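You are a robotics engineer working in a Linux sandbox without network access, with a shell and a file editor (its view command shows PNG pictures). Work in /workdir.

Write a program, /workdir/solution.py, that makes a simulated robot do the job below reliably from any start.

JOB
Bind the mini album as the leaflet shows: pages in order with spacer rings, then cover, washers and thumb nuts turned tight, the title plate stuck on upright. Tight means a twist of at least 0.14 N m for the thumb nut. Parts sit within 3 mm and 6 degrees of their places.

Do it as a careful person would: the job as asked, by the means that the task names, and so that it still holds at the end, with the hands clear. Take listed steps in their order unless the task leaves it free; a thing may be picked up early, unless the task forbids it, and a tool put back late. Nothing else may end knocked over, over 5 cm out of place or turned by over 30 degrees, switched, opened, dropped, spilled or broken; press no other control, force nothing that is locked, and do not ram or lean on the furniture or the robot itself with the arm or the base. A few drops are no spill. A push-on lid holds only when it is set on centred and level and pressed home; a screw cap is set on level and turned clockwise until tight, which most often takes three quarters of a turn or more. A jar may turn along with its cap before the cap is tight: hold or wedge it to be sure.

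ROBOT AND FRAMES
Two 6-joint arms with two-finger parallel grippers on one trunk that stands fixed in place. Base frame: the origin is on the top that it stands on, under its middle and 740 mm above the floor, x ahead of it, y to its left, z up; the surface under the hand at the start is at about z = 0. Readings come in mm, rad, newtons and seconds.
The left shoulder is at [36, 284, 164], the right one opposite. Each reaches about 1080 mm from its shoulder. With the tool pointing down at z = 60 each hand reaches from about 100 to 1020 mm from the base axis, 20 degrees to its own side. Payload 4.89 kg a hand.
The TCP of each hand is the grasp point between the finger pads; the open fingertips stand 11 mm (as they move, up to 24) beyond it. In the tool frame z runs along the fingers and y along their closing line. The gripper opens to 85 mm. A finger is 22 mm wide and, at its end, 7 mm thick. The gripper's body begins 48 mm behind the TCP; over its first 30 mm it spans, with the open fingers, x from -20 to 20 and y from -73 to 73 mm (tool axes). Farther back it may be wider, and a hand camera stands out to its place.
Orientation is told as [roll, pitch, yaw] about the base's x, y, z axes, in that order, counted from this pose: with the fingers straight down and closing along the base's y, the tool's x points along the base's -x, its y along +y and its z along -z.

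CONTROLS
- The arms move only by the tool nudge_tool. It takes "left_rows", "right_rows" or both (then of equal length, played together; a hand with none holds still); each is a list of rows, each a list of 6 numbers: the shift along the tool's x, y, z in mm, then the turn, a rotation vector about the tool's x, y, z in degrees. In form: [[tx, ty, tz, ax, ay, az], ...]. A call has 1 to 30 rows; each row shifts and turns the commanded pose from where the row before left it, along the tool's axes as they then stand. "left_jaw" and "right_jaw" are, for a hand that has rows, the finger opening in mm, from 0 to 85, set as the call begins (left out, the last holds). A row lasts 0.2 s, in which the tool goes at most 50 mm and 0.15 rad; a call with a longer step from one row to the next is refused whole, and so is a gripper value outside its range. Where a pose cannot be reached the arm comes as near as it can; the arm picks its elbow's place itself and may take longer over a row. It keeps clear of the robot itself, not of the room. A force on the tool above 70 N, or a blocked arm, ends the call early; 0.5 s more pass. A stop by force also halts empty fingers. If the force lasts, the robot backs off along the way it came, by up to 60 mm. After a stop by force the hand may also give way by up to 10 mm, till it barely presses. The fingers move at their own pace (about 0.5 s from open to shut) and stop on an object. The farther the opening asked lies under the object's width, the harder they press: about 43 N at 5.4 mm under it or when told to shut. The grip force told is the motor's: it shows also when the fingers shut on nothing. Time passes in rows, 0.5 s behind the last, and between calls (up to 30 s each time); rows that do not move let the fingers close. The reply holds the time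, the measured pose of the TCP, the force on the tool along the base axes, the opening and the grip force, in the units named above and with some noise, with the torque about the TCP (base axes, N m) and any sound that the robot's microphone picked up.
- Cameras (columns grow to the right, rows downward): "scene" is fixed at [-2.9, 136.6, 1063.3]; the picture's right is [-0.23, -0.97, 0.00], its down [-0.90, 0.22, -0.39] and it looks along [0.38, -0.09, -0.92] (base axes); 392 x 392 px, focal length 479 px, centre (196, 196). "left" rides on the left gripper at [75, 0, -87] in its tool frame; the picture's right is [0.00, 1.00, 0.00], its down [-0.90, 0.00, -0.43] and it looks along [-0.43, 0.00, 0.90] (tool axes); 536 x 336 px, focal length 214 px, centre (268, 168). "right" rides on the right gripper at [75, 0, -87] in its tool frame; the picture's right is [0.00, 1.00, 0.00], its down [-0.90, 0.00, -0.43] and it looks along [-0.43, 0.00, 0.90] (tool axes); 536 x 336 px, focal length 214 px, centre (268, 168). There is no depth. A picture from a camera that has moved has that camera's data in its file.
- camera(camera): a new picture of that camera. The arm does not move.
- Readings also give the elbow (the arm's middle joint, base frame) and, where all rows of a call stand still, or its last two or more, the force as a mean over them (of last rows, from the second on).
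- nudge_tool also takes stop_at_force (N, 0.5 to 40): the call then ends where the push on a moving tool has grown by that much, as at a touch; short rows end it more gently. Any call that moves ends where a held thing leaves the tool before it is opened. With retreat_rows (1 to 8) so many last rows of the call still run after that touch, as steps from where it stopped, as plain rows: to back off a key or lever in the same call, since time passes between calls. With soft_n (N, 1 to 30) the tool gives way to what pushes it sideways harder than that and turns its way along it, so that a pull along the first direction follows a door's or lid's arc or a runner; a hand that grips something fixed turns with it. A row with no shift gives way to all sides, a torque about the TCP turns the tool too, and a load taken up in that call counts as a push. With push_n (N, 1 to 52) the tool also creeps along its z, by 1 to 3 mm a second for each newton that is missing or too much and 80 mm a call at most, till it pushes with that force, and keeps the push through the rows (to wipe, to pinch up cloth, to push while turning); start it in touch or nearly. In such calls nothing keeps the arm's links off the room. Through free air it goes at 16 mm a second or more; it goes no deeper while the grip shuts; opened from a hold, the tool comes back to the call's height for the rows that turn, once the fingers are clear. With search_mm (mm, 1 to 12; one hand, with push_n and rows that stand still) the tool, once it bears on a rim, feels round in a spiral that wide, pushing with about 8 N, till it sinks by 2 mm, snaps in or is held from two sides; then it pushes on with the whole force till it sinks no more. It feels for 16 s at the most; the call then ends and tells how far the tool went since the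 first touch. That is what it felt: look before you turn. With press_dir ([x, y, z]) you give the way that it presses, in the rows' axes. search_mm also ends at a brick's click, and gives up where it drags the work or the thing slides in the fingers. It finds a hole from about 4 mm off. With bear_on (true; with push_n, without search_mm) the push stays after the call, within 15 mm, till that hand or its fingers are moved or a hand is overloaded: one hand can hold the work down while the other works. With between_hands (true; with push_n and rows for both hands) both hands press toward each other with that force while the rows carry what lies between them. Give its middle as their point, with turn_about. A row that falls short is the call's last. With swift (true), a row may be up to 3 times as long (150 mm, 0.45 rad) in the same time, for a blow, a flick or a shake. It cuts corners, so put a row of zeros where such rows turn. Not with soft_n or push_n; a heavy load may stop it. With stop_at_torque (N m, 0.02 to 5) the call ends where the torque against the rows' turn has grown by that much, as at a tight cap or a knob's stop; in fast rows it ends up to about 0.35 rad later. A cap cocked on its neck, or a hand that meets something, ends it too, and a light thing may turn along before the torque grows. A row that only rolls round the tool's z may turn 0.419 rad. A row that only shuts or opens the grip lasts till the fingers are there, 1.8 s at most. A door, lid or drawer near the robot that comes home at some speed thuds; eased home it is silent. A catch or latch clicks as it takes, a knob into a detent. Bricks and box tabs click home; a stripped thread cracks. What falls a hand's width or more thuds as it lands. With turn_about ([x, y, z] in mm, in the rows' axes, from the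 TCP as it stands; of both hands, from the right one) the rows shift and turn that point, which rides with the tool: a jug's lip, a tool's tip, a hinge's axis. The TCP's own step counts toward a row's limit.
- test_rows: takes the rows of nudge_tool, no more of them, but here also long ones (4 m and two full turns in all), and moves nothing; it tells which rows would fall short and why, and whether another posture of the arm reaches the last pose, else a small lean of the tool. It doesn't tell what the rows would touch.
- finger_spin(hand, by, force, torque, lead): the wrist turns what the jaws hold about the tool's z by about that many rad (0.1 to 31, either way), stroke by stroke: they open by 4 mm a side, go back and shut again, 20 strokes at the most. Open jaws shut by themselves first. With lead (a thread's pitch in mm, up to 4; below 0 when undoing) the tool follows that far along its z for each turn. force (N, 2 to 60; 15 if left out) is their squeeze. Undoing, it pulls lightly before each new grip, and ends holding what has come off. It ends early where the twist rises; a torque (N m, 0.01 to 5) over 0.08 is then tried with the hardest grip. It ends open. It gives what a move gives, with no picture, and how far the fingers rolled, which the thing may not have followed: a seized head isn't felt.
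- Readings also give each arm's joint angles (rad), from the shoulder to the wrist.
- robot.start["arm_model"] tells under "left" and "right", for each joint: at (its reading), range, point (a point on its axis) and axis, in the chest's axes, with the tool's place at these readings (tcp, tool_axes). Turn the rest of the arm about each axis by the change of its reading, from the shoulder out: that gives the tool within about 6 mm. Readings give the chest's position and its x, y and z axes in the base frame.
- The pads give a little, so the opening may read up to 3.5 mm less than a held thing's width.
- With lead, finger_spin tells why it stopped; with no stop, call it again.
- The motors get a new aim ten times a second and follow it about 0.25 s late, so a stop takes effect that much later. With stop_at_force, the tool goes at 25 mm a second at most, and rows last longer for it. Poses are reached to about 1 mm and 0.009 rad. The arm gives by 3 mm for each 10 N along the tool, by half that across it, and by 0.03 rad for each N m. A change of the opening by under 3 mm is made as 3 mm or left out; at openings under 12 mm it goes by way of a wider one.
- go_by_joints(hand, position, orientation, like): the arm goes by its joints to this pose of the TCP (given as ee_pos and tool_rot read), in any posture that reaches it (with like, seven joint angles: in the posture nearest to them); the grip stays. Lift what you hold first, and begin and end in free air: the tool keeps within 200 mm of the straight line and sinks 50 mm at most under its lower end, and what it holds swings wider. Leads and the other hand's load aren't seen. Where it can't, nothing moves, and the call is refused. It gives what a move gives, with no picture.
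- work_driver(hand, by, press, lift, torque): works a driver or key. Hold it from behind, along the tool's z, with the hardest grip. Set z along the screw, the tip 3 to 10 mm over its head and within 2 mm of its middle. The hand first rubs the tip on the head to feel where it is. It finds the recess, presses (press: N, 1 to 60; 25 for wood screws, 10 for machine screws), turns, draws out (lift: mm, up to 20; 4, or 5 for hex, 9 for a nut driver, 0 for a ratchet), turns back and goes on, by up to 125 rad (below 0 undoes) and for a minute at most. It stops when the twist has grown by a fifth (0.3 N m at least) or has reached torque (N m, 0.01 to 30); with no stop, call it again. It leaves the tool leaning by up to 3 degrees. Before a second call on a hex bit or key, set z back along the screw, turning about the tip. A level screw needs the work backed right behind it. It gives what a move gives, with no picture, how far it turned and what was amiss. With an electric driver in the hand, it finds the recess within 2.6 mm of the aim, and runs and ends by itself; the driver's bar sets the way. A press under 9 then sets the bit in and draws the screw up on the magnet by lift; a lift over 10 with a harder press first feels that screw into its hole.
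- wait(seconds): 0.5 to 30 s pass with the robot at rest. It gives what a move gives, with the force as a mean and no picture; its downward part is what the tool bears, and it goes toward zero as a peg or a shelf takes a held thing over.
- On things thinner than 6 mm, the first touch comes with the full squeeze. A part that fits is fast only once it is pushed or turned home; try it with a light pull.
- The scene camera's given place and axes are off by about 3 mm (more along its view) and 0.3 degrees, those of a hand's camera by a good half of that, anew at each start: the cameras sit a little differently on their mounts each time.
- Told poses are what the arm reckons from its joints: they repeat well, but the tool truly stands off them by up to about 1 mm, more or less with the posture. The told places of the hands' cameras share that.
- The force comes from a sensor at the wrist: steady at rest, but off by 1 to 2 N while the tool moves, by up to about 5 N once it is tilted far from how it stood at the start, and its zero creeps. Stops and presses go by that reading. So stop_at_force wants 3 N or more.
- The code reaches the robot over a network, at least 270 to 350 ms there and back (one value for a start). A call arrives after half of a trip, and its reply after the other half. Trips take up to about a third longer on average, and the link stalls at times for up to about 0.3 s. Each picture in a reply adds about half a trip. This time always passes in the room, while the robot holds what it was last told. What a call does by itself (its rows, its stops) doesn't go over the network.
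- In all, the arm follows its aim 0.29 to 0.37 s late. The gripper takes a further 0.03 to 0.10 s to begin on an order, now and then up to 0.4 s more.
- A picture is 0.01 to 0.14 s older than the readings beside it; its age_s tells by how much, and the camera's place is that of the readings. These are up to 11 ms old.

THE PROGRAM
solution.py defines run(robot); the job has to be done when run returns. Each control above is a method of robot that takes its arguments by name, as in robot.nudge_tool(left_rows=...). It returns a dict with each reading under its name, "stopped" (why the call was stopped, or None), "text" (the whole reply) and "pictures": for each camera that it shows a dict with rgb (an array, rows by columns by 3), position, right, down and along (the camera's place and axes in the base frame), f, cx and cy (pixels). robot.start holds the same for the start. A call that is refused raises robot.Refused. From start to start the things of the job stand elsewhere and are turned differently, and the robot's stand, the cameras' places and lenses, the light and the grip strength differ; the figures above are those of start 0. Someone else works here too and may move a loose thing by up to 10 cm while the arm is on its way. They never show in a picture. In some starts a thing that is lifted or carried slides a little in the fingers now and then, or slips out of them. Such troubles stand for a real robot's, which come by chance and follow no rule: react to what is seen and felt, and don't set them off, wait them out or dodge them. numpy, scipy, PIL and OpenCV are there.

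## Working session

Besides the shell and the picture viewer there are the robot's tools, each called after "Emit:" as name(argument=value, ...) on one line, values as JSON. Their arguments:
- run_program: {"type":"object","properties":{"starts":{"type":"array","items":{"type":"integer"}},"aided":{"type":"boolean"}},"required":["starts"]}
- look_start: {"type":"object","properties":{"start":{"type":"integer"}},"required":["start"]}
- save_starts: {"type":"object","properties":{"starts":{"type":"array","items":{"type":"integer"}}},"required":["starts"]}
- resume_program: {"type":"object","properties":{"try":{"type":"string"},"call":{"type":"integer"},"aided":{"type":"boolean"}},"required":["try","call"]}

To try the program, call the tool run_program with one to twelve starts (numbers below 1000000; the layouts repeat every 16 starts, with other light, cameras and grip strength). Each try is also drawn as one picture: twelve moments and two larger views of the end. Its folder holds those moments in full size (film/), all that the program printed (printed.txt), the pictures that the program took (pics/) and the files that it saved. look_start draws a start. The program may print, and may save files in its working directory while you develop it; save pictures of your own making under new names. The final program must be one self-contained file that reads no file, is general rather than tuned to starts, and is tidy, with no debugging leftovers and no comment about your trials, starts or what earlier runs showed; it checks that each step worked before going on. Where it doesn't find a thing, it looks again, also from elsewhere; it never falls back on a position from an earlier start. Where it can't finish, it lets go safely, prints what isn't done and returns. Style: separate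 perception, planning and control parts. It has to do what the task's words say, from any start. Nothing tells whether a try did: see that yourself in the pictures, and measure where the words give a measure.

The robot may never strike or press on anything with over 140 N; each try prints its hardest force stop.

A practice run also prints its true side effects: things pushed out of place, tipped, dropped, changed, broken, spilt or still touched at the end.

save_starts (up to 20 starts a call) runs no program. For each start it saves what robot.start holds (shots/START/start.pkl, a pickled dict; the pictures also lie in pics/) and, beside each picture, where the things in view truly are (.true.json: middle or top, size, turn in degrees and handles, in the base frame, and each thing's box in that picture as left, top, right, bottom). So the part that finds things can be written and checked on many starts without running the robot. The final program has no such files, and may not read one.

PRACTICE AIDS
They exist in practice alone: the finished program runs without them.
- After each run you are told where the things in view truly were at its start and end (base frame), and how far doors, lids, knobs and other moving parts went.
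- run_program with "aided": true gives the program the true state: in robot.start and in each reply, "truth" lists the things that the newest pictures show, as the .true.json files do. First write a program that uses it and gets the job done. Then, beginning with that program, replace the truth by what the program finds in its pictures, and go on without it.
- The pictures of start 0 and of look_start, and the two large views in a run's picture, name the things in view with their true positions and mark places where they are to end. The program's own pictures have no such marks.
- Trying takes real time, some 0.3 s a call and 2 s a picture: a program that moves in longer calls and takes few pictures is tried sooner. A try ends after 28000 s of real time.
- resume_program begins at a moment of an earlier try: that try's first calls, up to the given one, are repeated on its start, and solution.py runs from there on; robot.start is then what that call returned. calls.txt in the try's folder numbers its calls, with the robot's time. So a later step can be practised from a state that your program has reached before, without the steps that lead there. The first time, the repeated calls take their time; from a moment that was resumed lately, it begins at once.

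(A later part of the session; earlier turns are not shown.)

```bash
cd /workdir && cat src/d_planning.py
```

```text
# ======================================================================================
# Planning: free space
# ======================================================================================

TRAVEL_HEIGHT = 122.0       # TCP height at which the fingers and their load clear the posts
JAW_ROOM = 11.0             # how much wider than a part the fingers stand around it
TIP_ROOM = 1.3              # how far the fingertips keep over the floor
JOINT_ROOM = 88.0           # how far the middles of the arm's joints keep from the table, the walls and the leaflet


@dataclass
class Block:
    """An upright obstacle whose footprint is a rectangle with rounded corners."""
    pose: Pose
    half: tuple
    top: float
    radius: float = 0.0
    margin: float = 5.0         # the room that the hand likes to leave around it
    is_certain: bool = True

    def distance(self, points):
        """How far beside it the nearest of those points stays that don't pass over it."""
        beyond = abs(self.pose.inv()(points[points[:, 2] < self.top + 0.5])[:, :2]) - self.half + self.radius
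        gaps = np.linalg.norm(np.maximum(beyond, 0), axis=1) + np.minimum(beyond.max(1), 0) - self.radius
        return gaps.min(initial=np.inf)


def blocks_around(part):
    kind, half = part.kind, np.array(part.kind.size[:2]) / 2
    if part.is_level and kind.boxes:
        return [Block(part.pose @ Pose((x, 0, 0)), (a / 2, b / 2), part.pose.p[2] + height) for x, a, b, height in kind.boxes]
    return [Block(flat(part.middle, part.pose.yaw), half, part.heights[1], radius=half[0] * kind.is_round)]


def blocks_under(part):
    """The blocks that a flat part is laid out on: two bars under a long one, else one under its middle."""
    half, top = np.array(part.kind.size[:2]) / 2, part.pose.p[2]
    if half[1] > 50:
        return [Block(part.pose @ Pose((0, y, 0)), (half[0] - 7, 6), top) for y in (-30, 30)]
    return [Block(part.pose, half - 4, top)]


@functools.lru_cache
def hand_points(jaw):
    """Points on the fingers, the gripper's body, the camera and the wrist, too close together for a post to pass."""
    def grid(x0, x1, y0, y1, z):
        xs, ys = (np.linspace(a, b, math.ceil((b - a) / 5.6) + 1) for a, b in ((x0, x1), (y0, y1)))
        return [(x, side * y, z) for x in xs for y in ys for side in (-1, 1)]

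    sections, points = np.array(finger_sections(jaw)[:-1]), []
    for a, b in zip(sections, sections[1:]):
        for z, half, inner, outer in np.linspace(a, b, math.ceil((b[3] - a[3]) / 3.5) + 1):
            points += grid(-half, half, inner, outer, z)
    points += grid(-20, 20, 3, 73, -48) + grid(50, 102, 3, 25, -66)
    points += [(radius * math.cos(a), radius * math.sin(a), z)
               for radius, z in ((45, -78), (66, -190)) for a in np.arange(24) * np.pi / 12]
    return np.unique(points, axis=0)


def lowest_point(pose, jaw):
    return pose(hand_points(jaw))[:, 2].min()


class Layout:
    """What is known of the workplace: the board, what stands around it, and the loose and the bound parts."""

    def __init__(self, board):
        self.board = board
        back = board @ BACK_ON_BOARD
        self.loose, self.bound = [], [Sighting(BACK, back)]
        self.pedestals = []     # middles of the parts that were found laid out on blocks
        self.doubted = []       # places where a close look didn't bear out a sighting
        self.balked = []        # places where a grasp or a push was tried and the part didn't get bound
        self.fixtures = [Block(board, np.array(BOARD.size[:2]) / 2, BOARD.size[2], margin=3),
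                         *(Block(back @ Pose((x * i, y * j, 0)), half, back.p[2] + 5, margin=3)
                           for x, y, *half in JIG_STOPS for i in (-1, 1) for j in (-1, 1)),
                         *(Block(back @ Pose((-BACK.seat_x, y, 0)), (4, 4), STUD_TOP + 4, radius=4) for y in (-POST_Y, POST_Y)),
                         Block(board @ Pose((WALL_X + 200, 0, 0)), (200, 1000), 2000, margin=20)]
        for top in np.arange(10, LEAFLET_HEIGHT + 10, 10):
            depth = WALL_X - LEAFLET_FOOT - LEAFLET_RUN * (top - 10) / LEAFLET_HEIGHT
            self.fixtures.append(Block(board @ Pose((WALL_X - depth / 2, 0, 0)), (depth / 2, LEAFLET_HALF_WIDTH + 3), top, margin=10))
        for side in (-1, 1):        # other people's things lie beside the board
            self.fixtures.append(Block(board @ Pose((0, side * 500, 0)), (220, 135), 120, margin=10, is_certain=False))

    def note_pedestals(self):
        """Count the blocks that the flat parts are laid out on among the fixtures."""
        for part in self.loose:
            lift = part.heights[0] - surface_height(self.board, part.middle)
            if part.is_level and not isinstance(part.kind, Cylinder) and abs(lift - PEDESTAL) < 3:
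                self.pedestals.append(part.middle)
                self.fixtures += blocks_under(part)

    def is_on_pedestal(self, part):
        return part.is_level and any(np.linalg.norm(part.middle - middle) < 4 for middle in self.pedestals)

    def is_in_the_way(self, part):
        return any(covers(other, part.middle, 10) for other in self.loose + self.bound if other is not part)

    def doubts(self, part):
        return sum(apart(part.middle, place) < 6 for place in self.doubted)

    def balks(self, part):
        return sum(apart(part.middle, place) < 6 for place in self.balked)

    def untried_first(self, options, part):
        """Ways to handle a part, with as many moved to the end as have come to nothing where it lies."""
        count = self.balks(part) % max(len(options), 1)
        return options[count:] + options[:count]

    def is_plausible(self, part):
        """Whether something known bears a part, and close looks haven't belied it there twice."""
        foot = np.array([(*part.middle[:2], part.heights[0] - 5)])
        is_borne = foot[0, 2] < 0 or any(b.is_certain and b.distance(foot) < part.kind.size[1] / 2 for b in self.obstacles())
        return is_borne and self.doubts(part) < 2

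    def obstacles(self, without=None):
        return self.fixtures + [block for part in self.loose + self.bound if part is not without for block in blocks_around(part)]

    def has_room_for_arm(self, side, pose):
        x, y, z = self.board.inv()(arm_joints(side, pose)).T
        slope = math.atan2(LEAFLET_HEIGHT, LEAFLET_RUN)
        off_leaflet = np.hypot(np.maximum(z * math.cos(slope) - (x - LEAFLET_FOOT) * math.sin(slope), 0),
                               np.maximum(abs(y) - LEAFLET_HALF_WIDTH, 0))
        return min(WALL_X - x.max(), y.min() - WALL_Y, z.min(), off_leaflet.min()) > JOINT_ROOM

    @property
    def home(self):
        return tool((*self.board.p[:2], 170))

    def route(self, start, goal, height=TRAVEL_HEIGHT):
        """Up, across and down again, keeping in front of the leaflet on the way."""
        ends = [pose.at_height(max(pose.p[2], height)) for pose in (start, goal)]
        gates = [pose + self.board.R[:, 0] * min(0, LEAFLET_FOOT - 25 - self.board.inv()(pose.p)[0]) for pose in ends]
        return [ends[0], *gates, ends[1], goal]


def crowding(poses, jaw, blocks):
    """How badly the hand would be hemmed in at some poses; infinite where it would touch something."""
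    points, cost = np.concatenate([pose(hand_points(jaw)) for pose in poses]), 0.0
    for block in blocks:
        distance = block.distance(points)
        if distance < 0.7 and block.is_certain:
            return math.inf
        cost += max(0.0, 1 - distance / block.margin) * (10 if block.is_certain else 1)
    return cost


# ======================================================================================
# Planning: where to look from, how to grasp, where to set down
# ======================================================================================

# Views of the workplace: x and y of the target on the board, distance, yaw, lean, roll.
ALBUM_ORBIT = [(0, 0, 300, 0, 0, 0), (10, 0, 200, -60, 0, 0), (10, 0, 200, -120, 0, 0), (10, 0, 210, 0, -25, 0),
               (10, 0, 200, 0, 0, 20), (10, 0, 200, 0, 15, -20), (10, 0, 200, 60, 0, 0), (10, 0, 200, 120, 0, 0),
               (-20, 250, 310, 90, 15, 0)]
SURVEY = [ALBUM_ORBIT[0], (-170, 0, 300, 0, -25, 0), (-170, -170, 300, -20, -25, 0), (-20, -250, 310, -90, 15, 0),
          (150, -260, 320, -60, 15, 0), *ALBUM_ORBIT[1:-1], (-150, 200, 320, 120, 15, 0), ALBUM_ORBIT[-1],
          (150, 260, 320, 60, 15, 0)]
SECOND_SURVEY = [(x, y, 240, yaw, lean, 0) for x, y, yaw, lean in (
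    (100, 130, 0, 0), (110, 300, 45, 10), (220, 290, 80, 10), (-30, 330, 30, -10), (-130, 230, 0, -30),
    (-230, 130, 0, -35), (-90, 80, 0, -10), (-220, -40, 0, -30), (-90, -100, 0, -10), (-200, -200, -20, -25),
    (-60, -300, -45, 0), (110, -300, -60, 10), (220, -290, -80, 10), (100, -130, 0, 0), (90, 0, 0, 0))]
OVERVIEWS = [tool((380, 40, 320)), tool((380, 160, 340)), tool((380, -80, 340)), tool((450, 40, 380), lean=10)]


def look_pose(target, distance, yaw=0.0, lean=0.0, roll=0.0):
    """Tool pose whose camera has a point in the clear part of its picture."""
    R = tool((0, 0, 0), yaw, lean, roll).R
    return Pose(np.asarray(target) - R @ (CAMERA_ON_TOOL.p + distance * CLEAR_GAZE), R)


def survey_poses(board, views):
    return [look_pose(board((x, y, BOARD.size[2])), *rest) for x, y, *rest in views]


def search_poses(layout, point):
    """Poses with room for the hand from which the surroundings of a point are seen."""
    target = (*point[:2], BOARD.size[2])
    poses = [look_pose(target, 250, yaw, lean) for yaw, lean in
             ((-70, 10), (-35, -20), (0, 10), (0, -25), (35, -20), (70, 10), (115, 20))]
    return [pose for pose in poses if crowding([pose + (0, 0, -20)], 85, layout.fixtures) < 1]


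def album_poses(album, level):
    """Two poses from which the top of the stack is seen from almost straight above."""
    return [tool(album((30, y, max(level + 80, TRAVEL_HEIGHT))), album.yaw) for y in (28, -28)]


def park_pose(side, swing=0.0):
    """An arm's waiting pose, high up; a swing inward takes its shoulder out of the other arm's way."""
    x, y, _ = turn("z", -swing) @ (430, -133, 0)
    sign = 1 if side == "left" else -1
    return tool((60 + x, sign * (420 + y), 600), -sign * swing)


@dataclass(eq=False)
class Grasp:
    """A way to take a part: the tool's yaw and lean, and how far toward the camera the part lies in the fingers."""
    part: Sighting
    floor: float
    yaw: float
    lean: float = 0.0
    shift: float = 0.0
    miss: tuple = (0, 0, 0)     # how far off its planned pose the tool stood when the fingers closed

    travel_height = TRAVEL_HEIGHT
    leeway = 2.0                # how far the opening may read off the width
    slants = ((0, 0), (-20, 0), (20, 0), (-45, 0))      # leans and rolls that the part may be laid down with

    @property
    def width(self):
        return self.part.kind.grip_width

    @property
    def squeezes(self):
        return self.part.kind.squeezes

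    @property
    def opening(self):
        return self.width + JAW_ROOM

    @property
    def is_square(self):
        """Whether the tool stands at right angles to the part's face."""
        return not isinstance(self.part.kind, Cylinder) or (self.part.is_level and not self.lean)

    @property
    def frame(self):
        """The part's pose, with a ring or a nut counted as turned with the tool."""
        part = self.part
        if isinstance(part.kind, Cylinder) and self.is_square:
            return part.pose @ flat((0, 0, 0), self.yaw - part.pose.yaw)
        return part.pose

    @property
    def pose(self):
        kind, frame = self.part.kind, self.frame
        if self.is_square:
            heading = wrap(self.yaw - frame.yaw)
            heading = heading if kind.is_round else math.copysign(90, heading)
            pose = frame @ tool((kind.grip_x, 0, kind.grip_tips + tip_length(self.width)), heading)
        else:
            pose = tool(self.part.middle, self.yaw, self.lean)
        return pose @ Pose((-self.shift, 0, self.too_low(pose @ Pose((-self.shift, 0, 0))) / pose.R[2, 2]))

    def too_low(self, pose):
        return max(0.0, self.floor + TIP_ROOM - lowest_point(pose, self.width))

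    def backed_off(self, distance):
        return self.pose @ Pose((0, 0, -distance)) if self.is_square else self.pose + (0, 0, distance)

    @property
    def way_in(self):
        """The poses that need room: those on the way to a leaning part, else only the last."""
        return [self.pose] if self.part.is_level else [self.backed_off(distance) for distance in range(0, 36, 7)]

    @property
    def is_grazing(self):
        """Whether the part is so thin and lies so low that the fingertips have to graze what it lies on."""
        return self.part.kind.grip_tips < 0 and lowest_point(self.pose, self.width) < self.floor + TIP_ROOM + 0.1

    @property
    def hold(self):
        """The part's pose in the tool's frame."""
        return (self.pose @ Pose(self.miss)).inv() @ self.frame

    @property
    def laying_slant(self):
        """The tool's slant at which the part, when it is let go, comes nearest to falling the right way up."""
        return min(self.slants, key=lambda slant: self.laid_tilt(slant) + abs(sum(slant)) / 10)

    def laid_tilt(self, slant):
        return max(35.0, self.part.kind.tilt(tool((0, 0, 0), 0, *slant) @ self.hold))

    @property
    def suits_album(self):
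        """A ring has to sit toward the pads' front edge, which else would meet the page's photo."""
        is_centred = 1 <= self.shift <= 4 if self.part.kind is RING else self.shift == 0
        return is_centred and self.is_square

    def look_poses(self, is_cramped):
        return [self.pose @ Pose((0 if is_cramped else -45, 0, -95)), self.backed_off(35)]


class EdgePinch(Grasp):
    """A pinch at the upper edge of a page or cover that leans steeply, from which it is laid on its back."""
    is_square = False
    travel_height = TRAVEL_HEIGHT + 50
    slants = ((0, -45), (0, 45))
    squeezes = (20,)
    depth = 13.0

    @property
    def width(self):
        return self.part.kind.rise

    @property
    def pose(self):
        outward, _, normal = self.part.pose.R.T
        inward, across = -outward * np.sign(outward[2]), normal * np.sign(normal @ turn("z", self.yaw)[:, 1])
        reach = self.depth - self.part.kind.size[0] / 2 - tip_length(self.width)
        return Pose(self.part.pose((0, 0, self.width / 2)) + reach * inward,
                    np.column_stack([np.cross(across, inward), across, inward]))

    def backed_off(self, distance):
        return self.pose @ Pose((0, 0, -distance))

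    def look_poses(self, is_cramped):
        aside = unit(self.part.pose.R[:, 2] * (1, 1, 0))
        return [tool(self.part.middle + aside * distance + (0, 0, 100), self.yaw) for distance in (60, 30)]


class CrossGrasp(Grasp):
    """A grasp across a sheet that lies on its face, shifted along it: upright to move it, leaning to swing it over."""
    is_square = False
    travel_height = TRAVEL_HEIGHT + 100
    width, leeway = 53.0, 4.5       # a page is wider at its index tab than beside it
    squeezes = (6, 9, 12)
    swing = 118.0

    @property
    def slants(self):
        return ((self.lean + self.swing * bool(self.lean), 0),)

    @property
    def pose(self):
        part = self.part
        R = part.pose.R @ turn("x", 180) @ tool((0, 0, 0), math.copysign(90, wrap(self.yaw - part.pose.yaw + 180)), self.lean).R
        pose = Pose(part.pose((1.5, self.shift, 9)), R) @ Pose((11 * bool(self.lean), 0, -tip_length(self.width)))
        return pose + (0, 0, self.too_low(pose))

    def look_poses(self, is_cramped):
        return [look_pose(self.part.middle, distance, self.yaw, lean)
                for distance, lean in ((220, 10 - 20 * is_cramped), (175, max(self.lean, -30)))]


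def is_tipped(part, floor):
    """Whether a page that lies on its photo has tipped onto its bound edge, which the fingers then can't get at."""
    return part.kind in PAGES and 145 < part.pose.tilt < 172 and part.rim[:, 2].min() < floor + 4


def cross_grasps(part, floor):
    for yaw in (wrap(part.pose.yaw + 90), wrap(part.pose.yaw - 90)):
        far_end = math.copysign(43, part.pose.R[:, 1] @ turn("z", yaw)[:, 0])
        yield from (CrossGrasp(part, floor, yaw, lean, far_end) for lean in (-55, -42))
        yield from (CrossGrasp(part, floor, yaw, 0, y) for y in range(-40, 41, 20))


def grasp_options(part):
    """The yaws and leans that a part can be taken with, each with the shifts to try."""
    kind = part.kind
    if not kind.is_round:
        shifts = kind.size[1] * np.array([0, -0.12, 0.12, -0.24, 0.24])
        return [(wrap(part.pose.yaw + side), 0, shifts) for side in (90, -90) if part.pose.tilt < 65]
    if isinstance(kind, Cylinder) and 15 < part.pose.tilt < 165:
        axis = math.degrees(math.atan2(part.pose.R[1, 2], part.pose.R[0, 2]))
        return [(wrap(axis + aside + about), 0, range(-8, 9, 2)) for aside in (0, -10, 10, -20, 20) for about in (0, 180)]
    shifts = (1.5, 4, -5, 6.5, -8, 8) if kind is RING else (0, -4, 4, -8, 8)
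    options = [(yaw, 0, shifts) for yaw in range(-165, 166, 15)]
    if isinstance(kind, Cylinder):      # leaning pads reach low only at one corner
        leans = (-18, 18, 35) if part.pose.tilt > 90 else (-18, 18)
        options += [(yaw, lean, np.copysign((7, 2), lean)) for lean in leans for yaw in range(-150, 151, 30)]
    return options


def plan_grasps(layout, part):
    """For each yaw and lean that leaves the hand room, the best grasp of a part; the best of all first."""
    blocks, ground = layout.obstacles(without=part), surface_height(layout.board, part.middle)
    floors = [ground] + [part.heights[0]] * int(part.heights[0] > ground + 3)

    def cost(grasp):
        return (crowding(grasp.way_in, grasp.opening, blocks) + abs(grasp.yaw - 1) / 60 + abs(grasp.lean) / 3
                + 0.7 * abs(grasp.shift) + 15 * (not grasp.suits_album) + 20 * abs(grasp.hold.R[1, 2])
                + grasp.laid_tilt(grasp.laying_slant) + 5 * (grasp.floor > ground))

    ranked = [min(((cost(g), g) for g in (Grasp(part, floor, yaw, lean, shift) for floor in floors for shift in shifts)), key=first)
              for yaw, lean, shifts in grasp_options(part)]
    if part.kind in SHEETS and abs(part.pose.R[2, 0]) > 0.65:
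        ranked += [(cost(g), g) for g in (EdgePinch(part, ground, wrap(part.pose.yaw + side)) for side in (90, -90))]
    if part.kind in SHEETS and part.pose.tilt > 145 and not is_tipped(part, ground):
        ranked += [(cost(g) + g.lean, g) for g in cross_grasps(part, ground)]
    return [grasp for price, grasp in sorted(ranked, key=first) if price < math.inf]


def hook(part, album):
    """The hole by which a sheet hangs on a post, if it does."""
    return next((hole for hole, y in itertools.product(part.holes, (-POST_Y, POST_Y))
                 if apart(hole, album((0, y, 0))) < 4 and hole[2] < STUD_TOP + 2), None)


def plan_unhooking(grasp, album):
    """Tool poses that lift a sheet off a post that it hangs on, after levelling it, since it would jam aslant."""
    hole = hook(grasp.part, album)
    if hole is None or not grasp.is_square:
        return []
    arc = [grasp.part.levelling(hole, k / 5) @ grasp.pose for k in range(1, 6)]
    return arc + [arc[-1].at_height(TRAVEL_HEIGHT)]


def plan_shoves(layout, part):
    """Strokes of the shut fingers, as first and last pose, that push a part to where it lies free; the best first."""
    blocks, ground = layout.obstacles(without=part), surface_height(layout.board, part.middle)
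    rim, lowest = part.rim, max(ground, part.heights[0])

    def room(points):
        return min(block.distance(points) for block in blocks if block.is_certain)

    def strokes(heading, yaw):
        ahead, aside, _ = turn("z", heading).T
        behind = part.middle + ahead * (((rim - part.middle) @ ahead).min() - 15)
        for length in (25, 50, 75, 100):
            stages = [ahead * s for s in np.arange(0, length + 1, 12.5)]
            jam = min(room(rim), 0) - min(room(rim + stage) for stage in stages)
            landed = (part.fallen.rim + stages[-1]) * (1, 1, 0) + (0, 0, ground)
            freedom = 2 * min(room(landed + (0, 0, 1)), 15) + min(room(landed.mean(0, keepdims=True) + (0, 0, 25)), 60)
            for offset in (0,) if part.kind.is_round else (0, -10, 10):
                start = tool(behind + aside * offset, yaw).at_height(lowest + TIP_ROOM + tip_length(0))
                cost = crowding([start + stage for stage in stages], 0, blocks) + 4 * max(jam, 0) - freedom
                yield cost + length / 15 + abs(offset) / 10 + abs(yaw) / 60, (start, start + ahead * (length + 4))

    ways = range(0, 360, 30) if part.kind.is_round else [        # across its slope it would topple
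        heading for heading in part.pose.yaw + np.arange(4) * 90 if abs(turn("z", heading)[:, 0] @ part.pose.R[:, 2]) < 0.4]
    ranked = [min(strokes(heading, wrap(heading + about)), key=first) for heading in ways for about in (0, 180)]
    if is_tipped(part, lowest):     # a touch on its raised side rocks it flat
        for y, about in itertools.product((0, -25, 25), (0, 180)):
            pose = tool(part.pose((-13, y, 0)), wrap(part.pose.yaw + about)).at_height(lowest + part.kind.size[2] - 1 + tip_length(0))
            ranked.append((crowding([pose], 0, blocks) + abs(y) / 10 + abs(pose.yaw) / 60 - 100, (pose, pose)))
    return [stroke for cost, stroke in sorted(ranked, key=first) if cost < math.inf]


def plan_set_downs(layout, grasp):
    """Tool poses that leave a held part lying: on a free spot of the board, or where it came from."""
    kind, hold = grasp.part.kind, grasp.hold
    if layout.is_on_pedestal(grasp.part) and grasp.suits_album:
        return [grasp.pose]
    blocks, ranked = layout.obstacles(), []
    for yaw in (0,) if kind.is_round else (-90, 0, 90):
        R = tool((0, 0, 0), yaw, *grasp.laying_slant).R
        held = Sighting(kind, Pose(R=R) @ hold)
        lowest = min(lowest_point(Pose(R=R), grasp.width), held.heights[0])
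        rim = held.fallen.rim * (1, 1, 0)
        for x, y in itertools.product(range(-110, 111, 20), range(-190, 191, 20)):
            spot = layout.board((x, y, BOARD.size[2] + 1)) - held.middle * (1, 1, 0)
            room = min(block.distance(spot + rim) for block in blocks)
            pose = Pose(spot - (0, 0, lowest), R)
            ranked.append((crowding([pose], grasp.opening, blocks) - min(room, 42) + math.hypot(x + 70, y) / 30
                           + abs(yaw - grasp.yaw) / 60, pose))
    return [pose for cost, pose in sorted(ranked, key=first)[:45] if cost < math.inf] + [grasp.pose]
```

```bash
cd /workdir && cat src/e_control.py; cat dev/upset.py; cat dev/rs.sh; cat dev/stress.py; cat dev/sum.sh; cat dev/win.sh dev/fwin.sh dev/last.sh
```

```text
# ======================================================================================
# Control: one arm
# ======================================================================================

STILL = [0.0] * 6
MOST_ROWS = 30
ROOMY_X = 540.0     # a hand that is nearer than this has free air over it
GIVE = 0.25         # mm that the arm yields along the tool for each newton


class Mishap(Exception):
    """Something went wrong that another attempt may mend."""


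class Arm:
    """Moves an arm through poses of the base frame, keeping track of its commanded pose."""

    def __init__(self, robot, side):
        self.robot, self.side, self.reply = robot, side, robot.start
        self.aim = self.pose
        self.calibration = Calibration()

    def reading(self, name):
        return self.reply[f"{self.side}_{name}"]

    @property
    def pose(self):
        return Pose(self.reading("ee_pos"), Rotation.from_euler("xyz", self.reading("tool_rot")).as_matrix() @ FINGERS_DOWN)

    @property
    def opening(self):
        return self.reading("gripper_width")

    def look(self):
        picture = self.robot.camera(camera=self.side)["pictures"][self.side]
        return View(picture, self.pose.p, self.opening, self.calibration)

    def rows_along(self, path, step=45.0, swing=0.13):
        """Rows that lead through poses in straight lines; large turns go by way of yaw 0, not of 180."""
        rows, start = [], self.aim
        for goal in path:
            halfway = [tool((start.p + goal.p) / 2, (start.yaw + goal.yaw) / 2)] * (abs(start.yaw - goal.yaw) > 150)
            for end in halfway + [goal]:
                shift, twist = start.R.T @ (end.p - start.p), spin_vector(start.R.T @ end.R)
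                count = math.ceil(max(np.linalg.norm(shift) / step, np.linalg.norm(twist) / swing) - 1e-6)
                rows += [np.r_[spin(twist * i / count).T @ shift / count, np.degrees(twist) / count].tolist()
                         for i in range(count)]
                start = end
        return rows or [STILL]

    def can_reach(self, *path):
        try:
            reply = self.robot.test_rows(**{f"{self.side}_rows": self.rows_along(path, 400, 1.5)})
        except self.robot.Refused:
            return False
        return "every row is in reach" in reply["text"]

    def play(self, rows, jaw=None, **options):
        """Run rows; gives the reason if they were stopped."""
        if jaw is not None:
            options[f"{self.side}_jaw"] = float(np.clip(jaw, 0, 85))
        for n in range(0, len(rows), MOST_ROWS):
            self.reply = self.robot.nudge_tool(**{f"{self.side}_rows": rows[n:n + MOST_ROWS]}, **options)
            if self.reply["stopped"]:
                break
        return self.reply["stopped"]

    def give_up_move(self, reason):
        self.aim = self.pose
        raise Mishap(f"the {self.side} arm stopped: {reason}")

    def move(self, *path, jaw=None, step=45.0):
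        """Go through poses where nothing is to be touched."""
        goal = path[-1]
        for way in (path, [goal]):
            stop = self.play(self.rows_along(way, step) + [STILL], jaw)
            error, twist = self.pose.p - goal.p, spin_vector(self.pose.R @ goal.R.T)
            miss = max(*abs(error), *abs(twist) * 100)
            if stop or not 3 < miss < 8 or np.linalg.norm(self.reading("ft_force")) > 7:
                break
            self.aim = self.pose
        if stop or miss > 3:
            self.give_up_move(stop or "it fell short")
        gain = 0.2 * (np.linalg.norm(self.reading("ft_force")) < 2.5)
        self.aim = Pose(goal.p + gain * error, spin(gain * twist) @ goal.R)

    def feel(self, goal, step, force):
        """Go straight toward a pose, by steps that set the pace; tells whether something was touched."""
        stop = self.play(self.rows_along([goal], step), stop_at_force=force)
        if stop and "as much" not in stop:
            self.give_up_move(stop)
        self.aim = self.pose if stop else goal
        return bool(stop)

    def lower(self, z, step=0.6, force=3.0):
        """Feel down to a height; tells whether something was touched."""
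        start = self.aim
        is_touching = z <= start.p[2] and self.feel(start.at_height(z), step, force)
        self.aim = start.at_height(self.aim.p[2])
        return is_touching

    def rise(self, z):
        """Get up to a height from a pose that may be close under the pinboard, or behind the leaflet's top."""
        for _ in range(4):
            if self.aim.p[0] < ROOMY_X or not self.feel(self.aim + (-45, 0, 0), 5, 5):
                break
            self.feel(self.aim + (3, 0, 15), 5, 5)
        self.move(self.aim.at_height(max(z, self.aim.p[2])))

    def set_jaw(self, opening):
        if self.play([STILL] * 3, opening):
            self.aim = self.pose

    def push(self, rows, force):
        """Run rows that end where they began while bearing down with a force."""
        stop = self.play(rows, push_n=force)
        if stop:
            self.give_up_move(stop)
        self.aim = self.aim.at_height(self.pose.p[2] - GIVE * force)

    def bear_down(self, depth):
        """Press for a while by aiming under the surface that the tool touches; gives the force."""
        deep = self.aim + (0, 0, -depth)
        stop = self.play(self.rows_along([deep], 0.8) + [STILL] * 14)
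        if stop:
            self.give_up_move(stop)
        self.aim = deep
        return self.reading("ft_force")[2]

    def weigh(self):
        """The downward force on the tool at rest."""
        self.play([STILL] * 4)
        return -self.reading("ft_force")[2]

    def grip_force(self, readings):
        forces = []
        for _ in range(readings):
            self.play([STILL])
            forces.append(self.reading("grip_force"))
        return np.mean(forces)

    def spin(self, pitch, home):
        """Turn a nut clockwise stroke by stroke, then the open hand back to a pose; tells whether the twist rose."""
        self.reply = self.robot.finger_spin(hand=self.side, by=31, force=15, torque=0.2, lead=pitch)
        stop, wound = self.reply["stopped"], 90 - wrap(self.pose.yaw + 90)
        self.play([[0, 0, 0, 0, 0, -wound / 15]] * 15)
        self.aim = self.pose
        self.move(home)
        return bool(stop)


# ======================================================================================
# Control: handling the parts
# ======================================================================================

WIGGLE_RADII = (1.2, 1.6, 2.2, 2.8, 1.6, 3.4, 2.2, 1.2)
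SEAT_LEEWAY = 1.1
BACKING_OFF = 25.0  # how far the hand draws back from what it has let go
ASTRIDE = 12.0      # opening at which the fingertips stand on either side of a post
THREAD_PITCH = 0.8
BEARING_TWIST, FINAL_TWIST = 0.16, 0.25     # N m
STICKING_DEPTH, LEAST_STICKING_FORCE = 7.0, 8.0


def is_gripping(arm, width, leeway=Grasp.leeway):
    return abs(arm.opening - width) < leeway


def take(arm, grasp):
    """Lower the open fingers around a part, close them and check that it is between them."""
    pose, kind, width = grasp.pose, grasp.part.kind, grasp.width
    arm.move(grasp.backed_off(35), grasp.backed_off(kind.size[2] + 8))
    if arm.feel(pose, 2.0, 5) and arm.aim.p[2] > pose.p[2] + 1:
        raise Mishap("the fingers met something on their way down")
    if grasp.is_grazing:        # the fingers grow longer as they close
        arm.lower(pose.p[2] - 8)
        arm.move(arm.aim @ Pose((0, 0, tip_length(grasp.opening) - tip_length(width) + 0.2)))
    for squeeze in grasp.squeezes:
        if kind is PLATE:       # the jaw doesn't follow small changes
            arm.set_jaw(width + 4)
        arm.set_jaw(width - squeeze)
        if arm.grip_force(3 if kind is PLATE else 1) > kind.firm_grip:
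            break
    if not is_gripping(arm, width, grasp.leeway):
        arm.set_jaw(grasp.opening)
        raise Mishap("the fingers didn't close on it")
    grasp.miss = pose.inv()(arm.pose.p) * (1, 0, 1)
    if grasp.is_grazing and grasp.part.is_level:
        grasp.miss[2] = lowest_point(pose, width) - grasp.part.heights[0]


def let_go(arm, width):
    arm.set_jaw(width + 8)
    arm.move(arm.aim @ Pose((0, 0, -BACKING_OFF)))


def shove(arm, start, end):
    """Feel down with shut fingers and, unless they meet something, push along."""
    arm.set_jaw(0)
    arm.lower(start.p[2] + 10, step=2.5, force=5) or arm.lower(start.p[2], step=1.2)
    if arm.aim.p[2] < start.p[2] + 2 and end is not start:
        arm.feel(end, 4.0, 5)
        arm.move(arm.aim + 3 * unit(start.p - end.p))
    arm.move(arm.aim + (0, 0, 10), step=2.0)


def wiggle(arm, radius):
    """Circle under a light push, so that a part caught on a post's end or shoulder drops over it."""
    t = np.arange(21)
    spiral = np.minimum(t / 18 * radius, (20 - t) / 2)[:, None] * np.column_stack([np.cos(0.9 * t), np.sin(0.9 * t)])
    arm.push([[*shift, 0, 0, 0, 0] for shift in np.diff(spiral, axis=0).tolist()], 2.5)


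def check_grip(arm, kind):
    if not is_gripping(arm, kind.grip_width):
        raise Mishap("it has left the fingers")


def slide_on(arm, kind, ledges, seat):
    """Lower the held part over the posts, past ledges that it may catch on, to its seat; all are TCP heights."""
    weight, leeway = arm.weigh(), SEAT_LEEWAY
    for radius in WIGGLE_RADII:
        any(arm.lower(z + 2.5, step=2.5, force=5) or arm.lower(z - 3.5) for z in (*ledges, seat))
        check_grip(arm, kind)
        gap = arm.aim.p[2] - seat
        if gap < leeway:
            return
        leeway += 0.9 * (gap < 4)
        wiggle(arm, radius)
    caught = arm.aim
    arm.move(caught + (0, 0, 4))
    if arm.weigh() - weight < 0.8:
        raise Mishap("it doesn't slide down the posts")
    arm.lower(caught.p[2])      # the album hangs on it, so it has taken hold


def rub_down(arm, pose):
    """Rub down what has caught on a post, with the fingertips astride it; at a pose they meet it when it is seated."""
    for radius in WIGGLE_RADII[:3]:
        if not arm.lower(pose.p[2] - 1, step=1.2) or arm.aim.p[2] < pose.p[2] + SEAT_LEEWAY:
            return
        wiggle(arm, radius)


def twist(arm, pose, torque):
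    """Grip a nut hard and give it one slow stroke; tells whether the twist rose to a torque."""
    arm.move(pose @ Pose(R=turn("z", -30)), jaw=NUT.grip_width + JAW_ROOM)
    arm.set_jaw(0)
    stop = arm.play([[0, 0, 0, 0, 0, 2.0]] * MOST_ROWS, stop_at_torque=torque) if is_gripping(arm, NUT.grip_width) else None
    arm.aim = arm.pose
    arm.set_jaw(NUT.grip_width + JAW_ROOM)
    return "torque grew" in (stop or "")


def tighten(arm, pose):
    """Turn a nut till it bears, and on to the final twist or as far as the pads hold; tells whether it bore."""
    if not any(twist(arm, pose, BEARING_TWIST) for _ in range(3)):
        return False
    twist(arm, pose, FINAL_TWIST)
    return True


def press_on(arm, point, yaw):
    """Press on a point with one corner of the shut fingertips, since a light part can cling to their flat ends."""
    tip, half, _, edge = finger_sections(0)[0]
    pose = tool(point, yaw, lean=20, roll=20) @ Pose((-half, edge, -tip))
    arm.move(pose + (0, 0, 15), jaw=0)
    is_pressed = arm.lower(pose.p[2] + 2, step=2.5) or arm.lower(pose.p[2] - 7)
    is_pressed = is_pressed and arm.bear_down(STICKING_DEPTH) > LEAST_STICKING_FORCE
    arm.move(pose + (0, 0, 3), step=1.0)
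    if not is_pressed:
        raise Mishap("it wasn't felt under the fingertip")

_bind0 = Job.bind
_UPSET = True
def _bind1(j, step):
    if globals().pop('_UPSET', False):
        try:
            globals()["ATTEMPTS"] = 4
            if not j.recover(step): _bind0(j, step)
        except Mishap as m:
            LOG('first recover', m); _bind0(j, step)
        raise Unfinished('test over: bound')
    return _bind0(j, step)
Job.bind = _bind1
def _FIX(j):
    L = j.layout
    if 'pedestals' not in L.__dict__:
        L.pedestals = []; L.fixtures = [b for b in L.fixtures if not (b.top < 20 and b.margin == 5) or abs(abs(L.board.inv()(b.pose.p)[1]) - 255) < 35 or abs(abs(L.board.inv()(b.pose.p)[1]) - 125) < 3]
_wrap(None, 'shove', lambda r, a, s, e: LOG('   SHOVED', s.p, e.p, _state(a)))
_wrap(None, 'take', lambda r, a, g: type(g) is not Grasp and LOG('   SPECIAL', type(g).__name__, g.yaw, g.lean, g.shift))
_wrap(None, 'let_go', lambda r, a, w: LOG('   LETGO', _state(a), a.pose.R[:, 2]))
#!/bin/bash
# rs.sh RUN CALL [files]
cd /workdir; python dev/mkresume.py $1 $2; shift; shift; ./build.sh dev dev/resume.py "$@"

import random as _random
_DROPS = {'orange page': 1, 'green page': 2, 'yellow page': 3, 'purple page': 3, 'cover': 2}
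_put_on, _bind2 = Job.put_on, Job.bind
class _Dropped(Exception): pass
def _dropping(j, step):
    arm = j.arm
    if 'rng' not in _J: _J['rng'] = _random.Random(int(abs(arm.robot.start['left_ee_pos'][0] * 977)) + _J.get('call0', 0)); _J['done'] = {}
    rng = _J['rng']; n = _J['done'].get(id(step), 0)
    if n < _DROPS.get(step.kind.name, 0):
        _J['done'][id(step)] = n + 1
        goal = (j.album @ step.seat @ j.grasp.hold.inv()).at_height(TRAVEL_HEIGHT)
        j.travel(goal)
        for _ in range(20):
            wild = rng.random() < 0.3
            pose = Pose(goal.p + (rng.uniform(-60, 50), rng.uniform(-75, 75), 8 + 30 * wild),
                        turn('z', rng.uniform(-25, 25)) @ turn('y', rng.uniform(-20, 20) * (1 + 2 * wild)) @ turn('x', rng.uniform(-8, 8)) @ goal.R)
            if j.can_reach(pose, pose @ Pose((0, 0, -25))): break
        arm.move(pose)
        arm.set_jaw(step.kind.grip_width + 8); arm.set_jaw(step.kind.grip_width - step.kind.squeezes[-1])
        arm.move(goal + (0, 0, 30), goal)
        v = arm.look()
        LOG('DROP', step, pose.p - goal.p, [(t['centre'], t['yaw'], t['tilt']) for t in v.truth if step.kind.name[-4:] in t['name'] and (t['tilt'] > 1 or abs(t['yaw'] + 90) > 2)])
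        raise _Dropped()
    return _put_on(j, step)
def _bind3(j, step):
    again = False
    while True:
        try:
            if again:
                try:
                    if j.recover(step): return
                except Mishap as m: LOG('first recover', m)
            return _bind2(j, step)
        except _Dropped: again = True
Job.put_on, Job.bind = _dropping, _bind3
_bs = Job.bind
def _bind4(j, step):
    if step.kind is WASHER and 'washer' not in _DROPS: raise Unfinished('test over')
    return _bs(j, step)
Job.bind = _bind4
def print(*a):
    LOG('>>', *a)
    if str(a[0]).startswith(('Stopped', 'The album')): _bi.print(*a)
_wrap(None, 'shove', lambda r, a, s, e: LOG('   SHOVED', s.p, e.p, _state(a)))
_wrap(None, 'take', lambda r, a, g: type(g) is not Grasp and LOG('   SPECIAL', type(g).__name__, round(g.yaw), g.lean, g.shift))
#!/bin/bash
for d in /workdir/runs/$1*; do echo "## $(basename $d)"; grep "DROP\|SHOVED\|SPECIAL\|>> \|Error\|first recover\|refused" $d/log.txt | grep -v ">> bound: spacer\|Not done" | sed -E 's/ at [0-9]+ mm//; s/; the commanded.*//; s/ [lr] p\[.*//' | cut -c1-${2:-150}; done
#!/bin/bash
# win.sh RUN t0 t1 [cols]
awk -v a=$2 -v b=$3 '{t=substr($0,2,6)+0; if (t>=a && t<=b) print}' /workdir/runs/$1/log.txt | grep -v "seated\|weigh" | sed -E "s/stock .*(\('[a-z ]*', [^()]*\))\] missing/stock last \1 missing/" | cut -c1-${4:-210}
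#!/bin/bash
awk -v a=$2 -v b=$3 '$2+0>=a && $2+0<=b' /workdir/runs/$1/full.txt | sed -E 's/ nudge_//; s/left_//; s/right_//' | cut -c1-${4:-170}
#!/bin/bash
d=$(ls -d /workdir/runs/* | tail -1); echo $d
grep -v "weigh\|seated\|calibrate" $d/log.txt | sed -E "s/stock \[.*(\('[^(]*\))\] missing/stock ..\1 missing/" | tail -${1:-30} | cut -c1-${2:-220}
```

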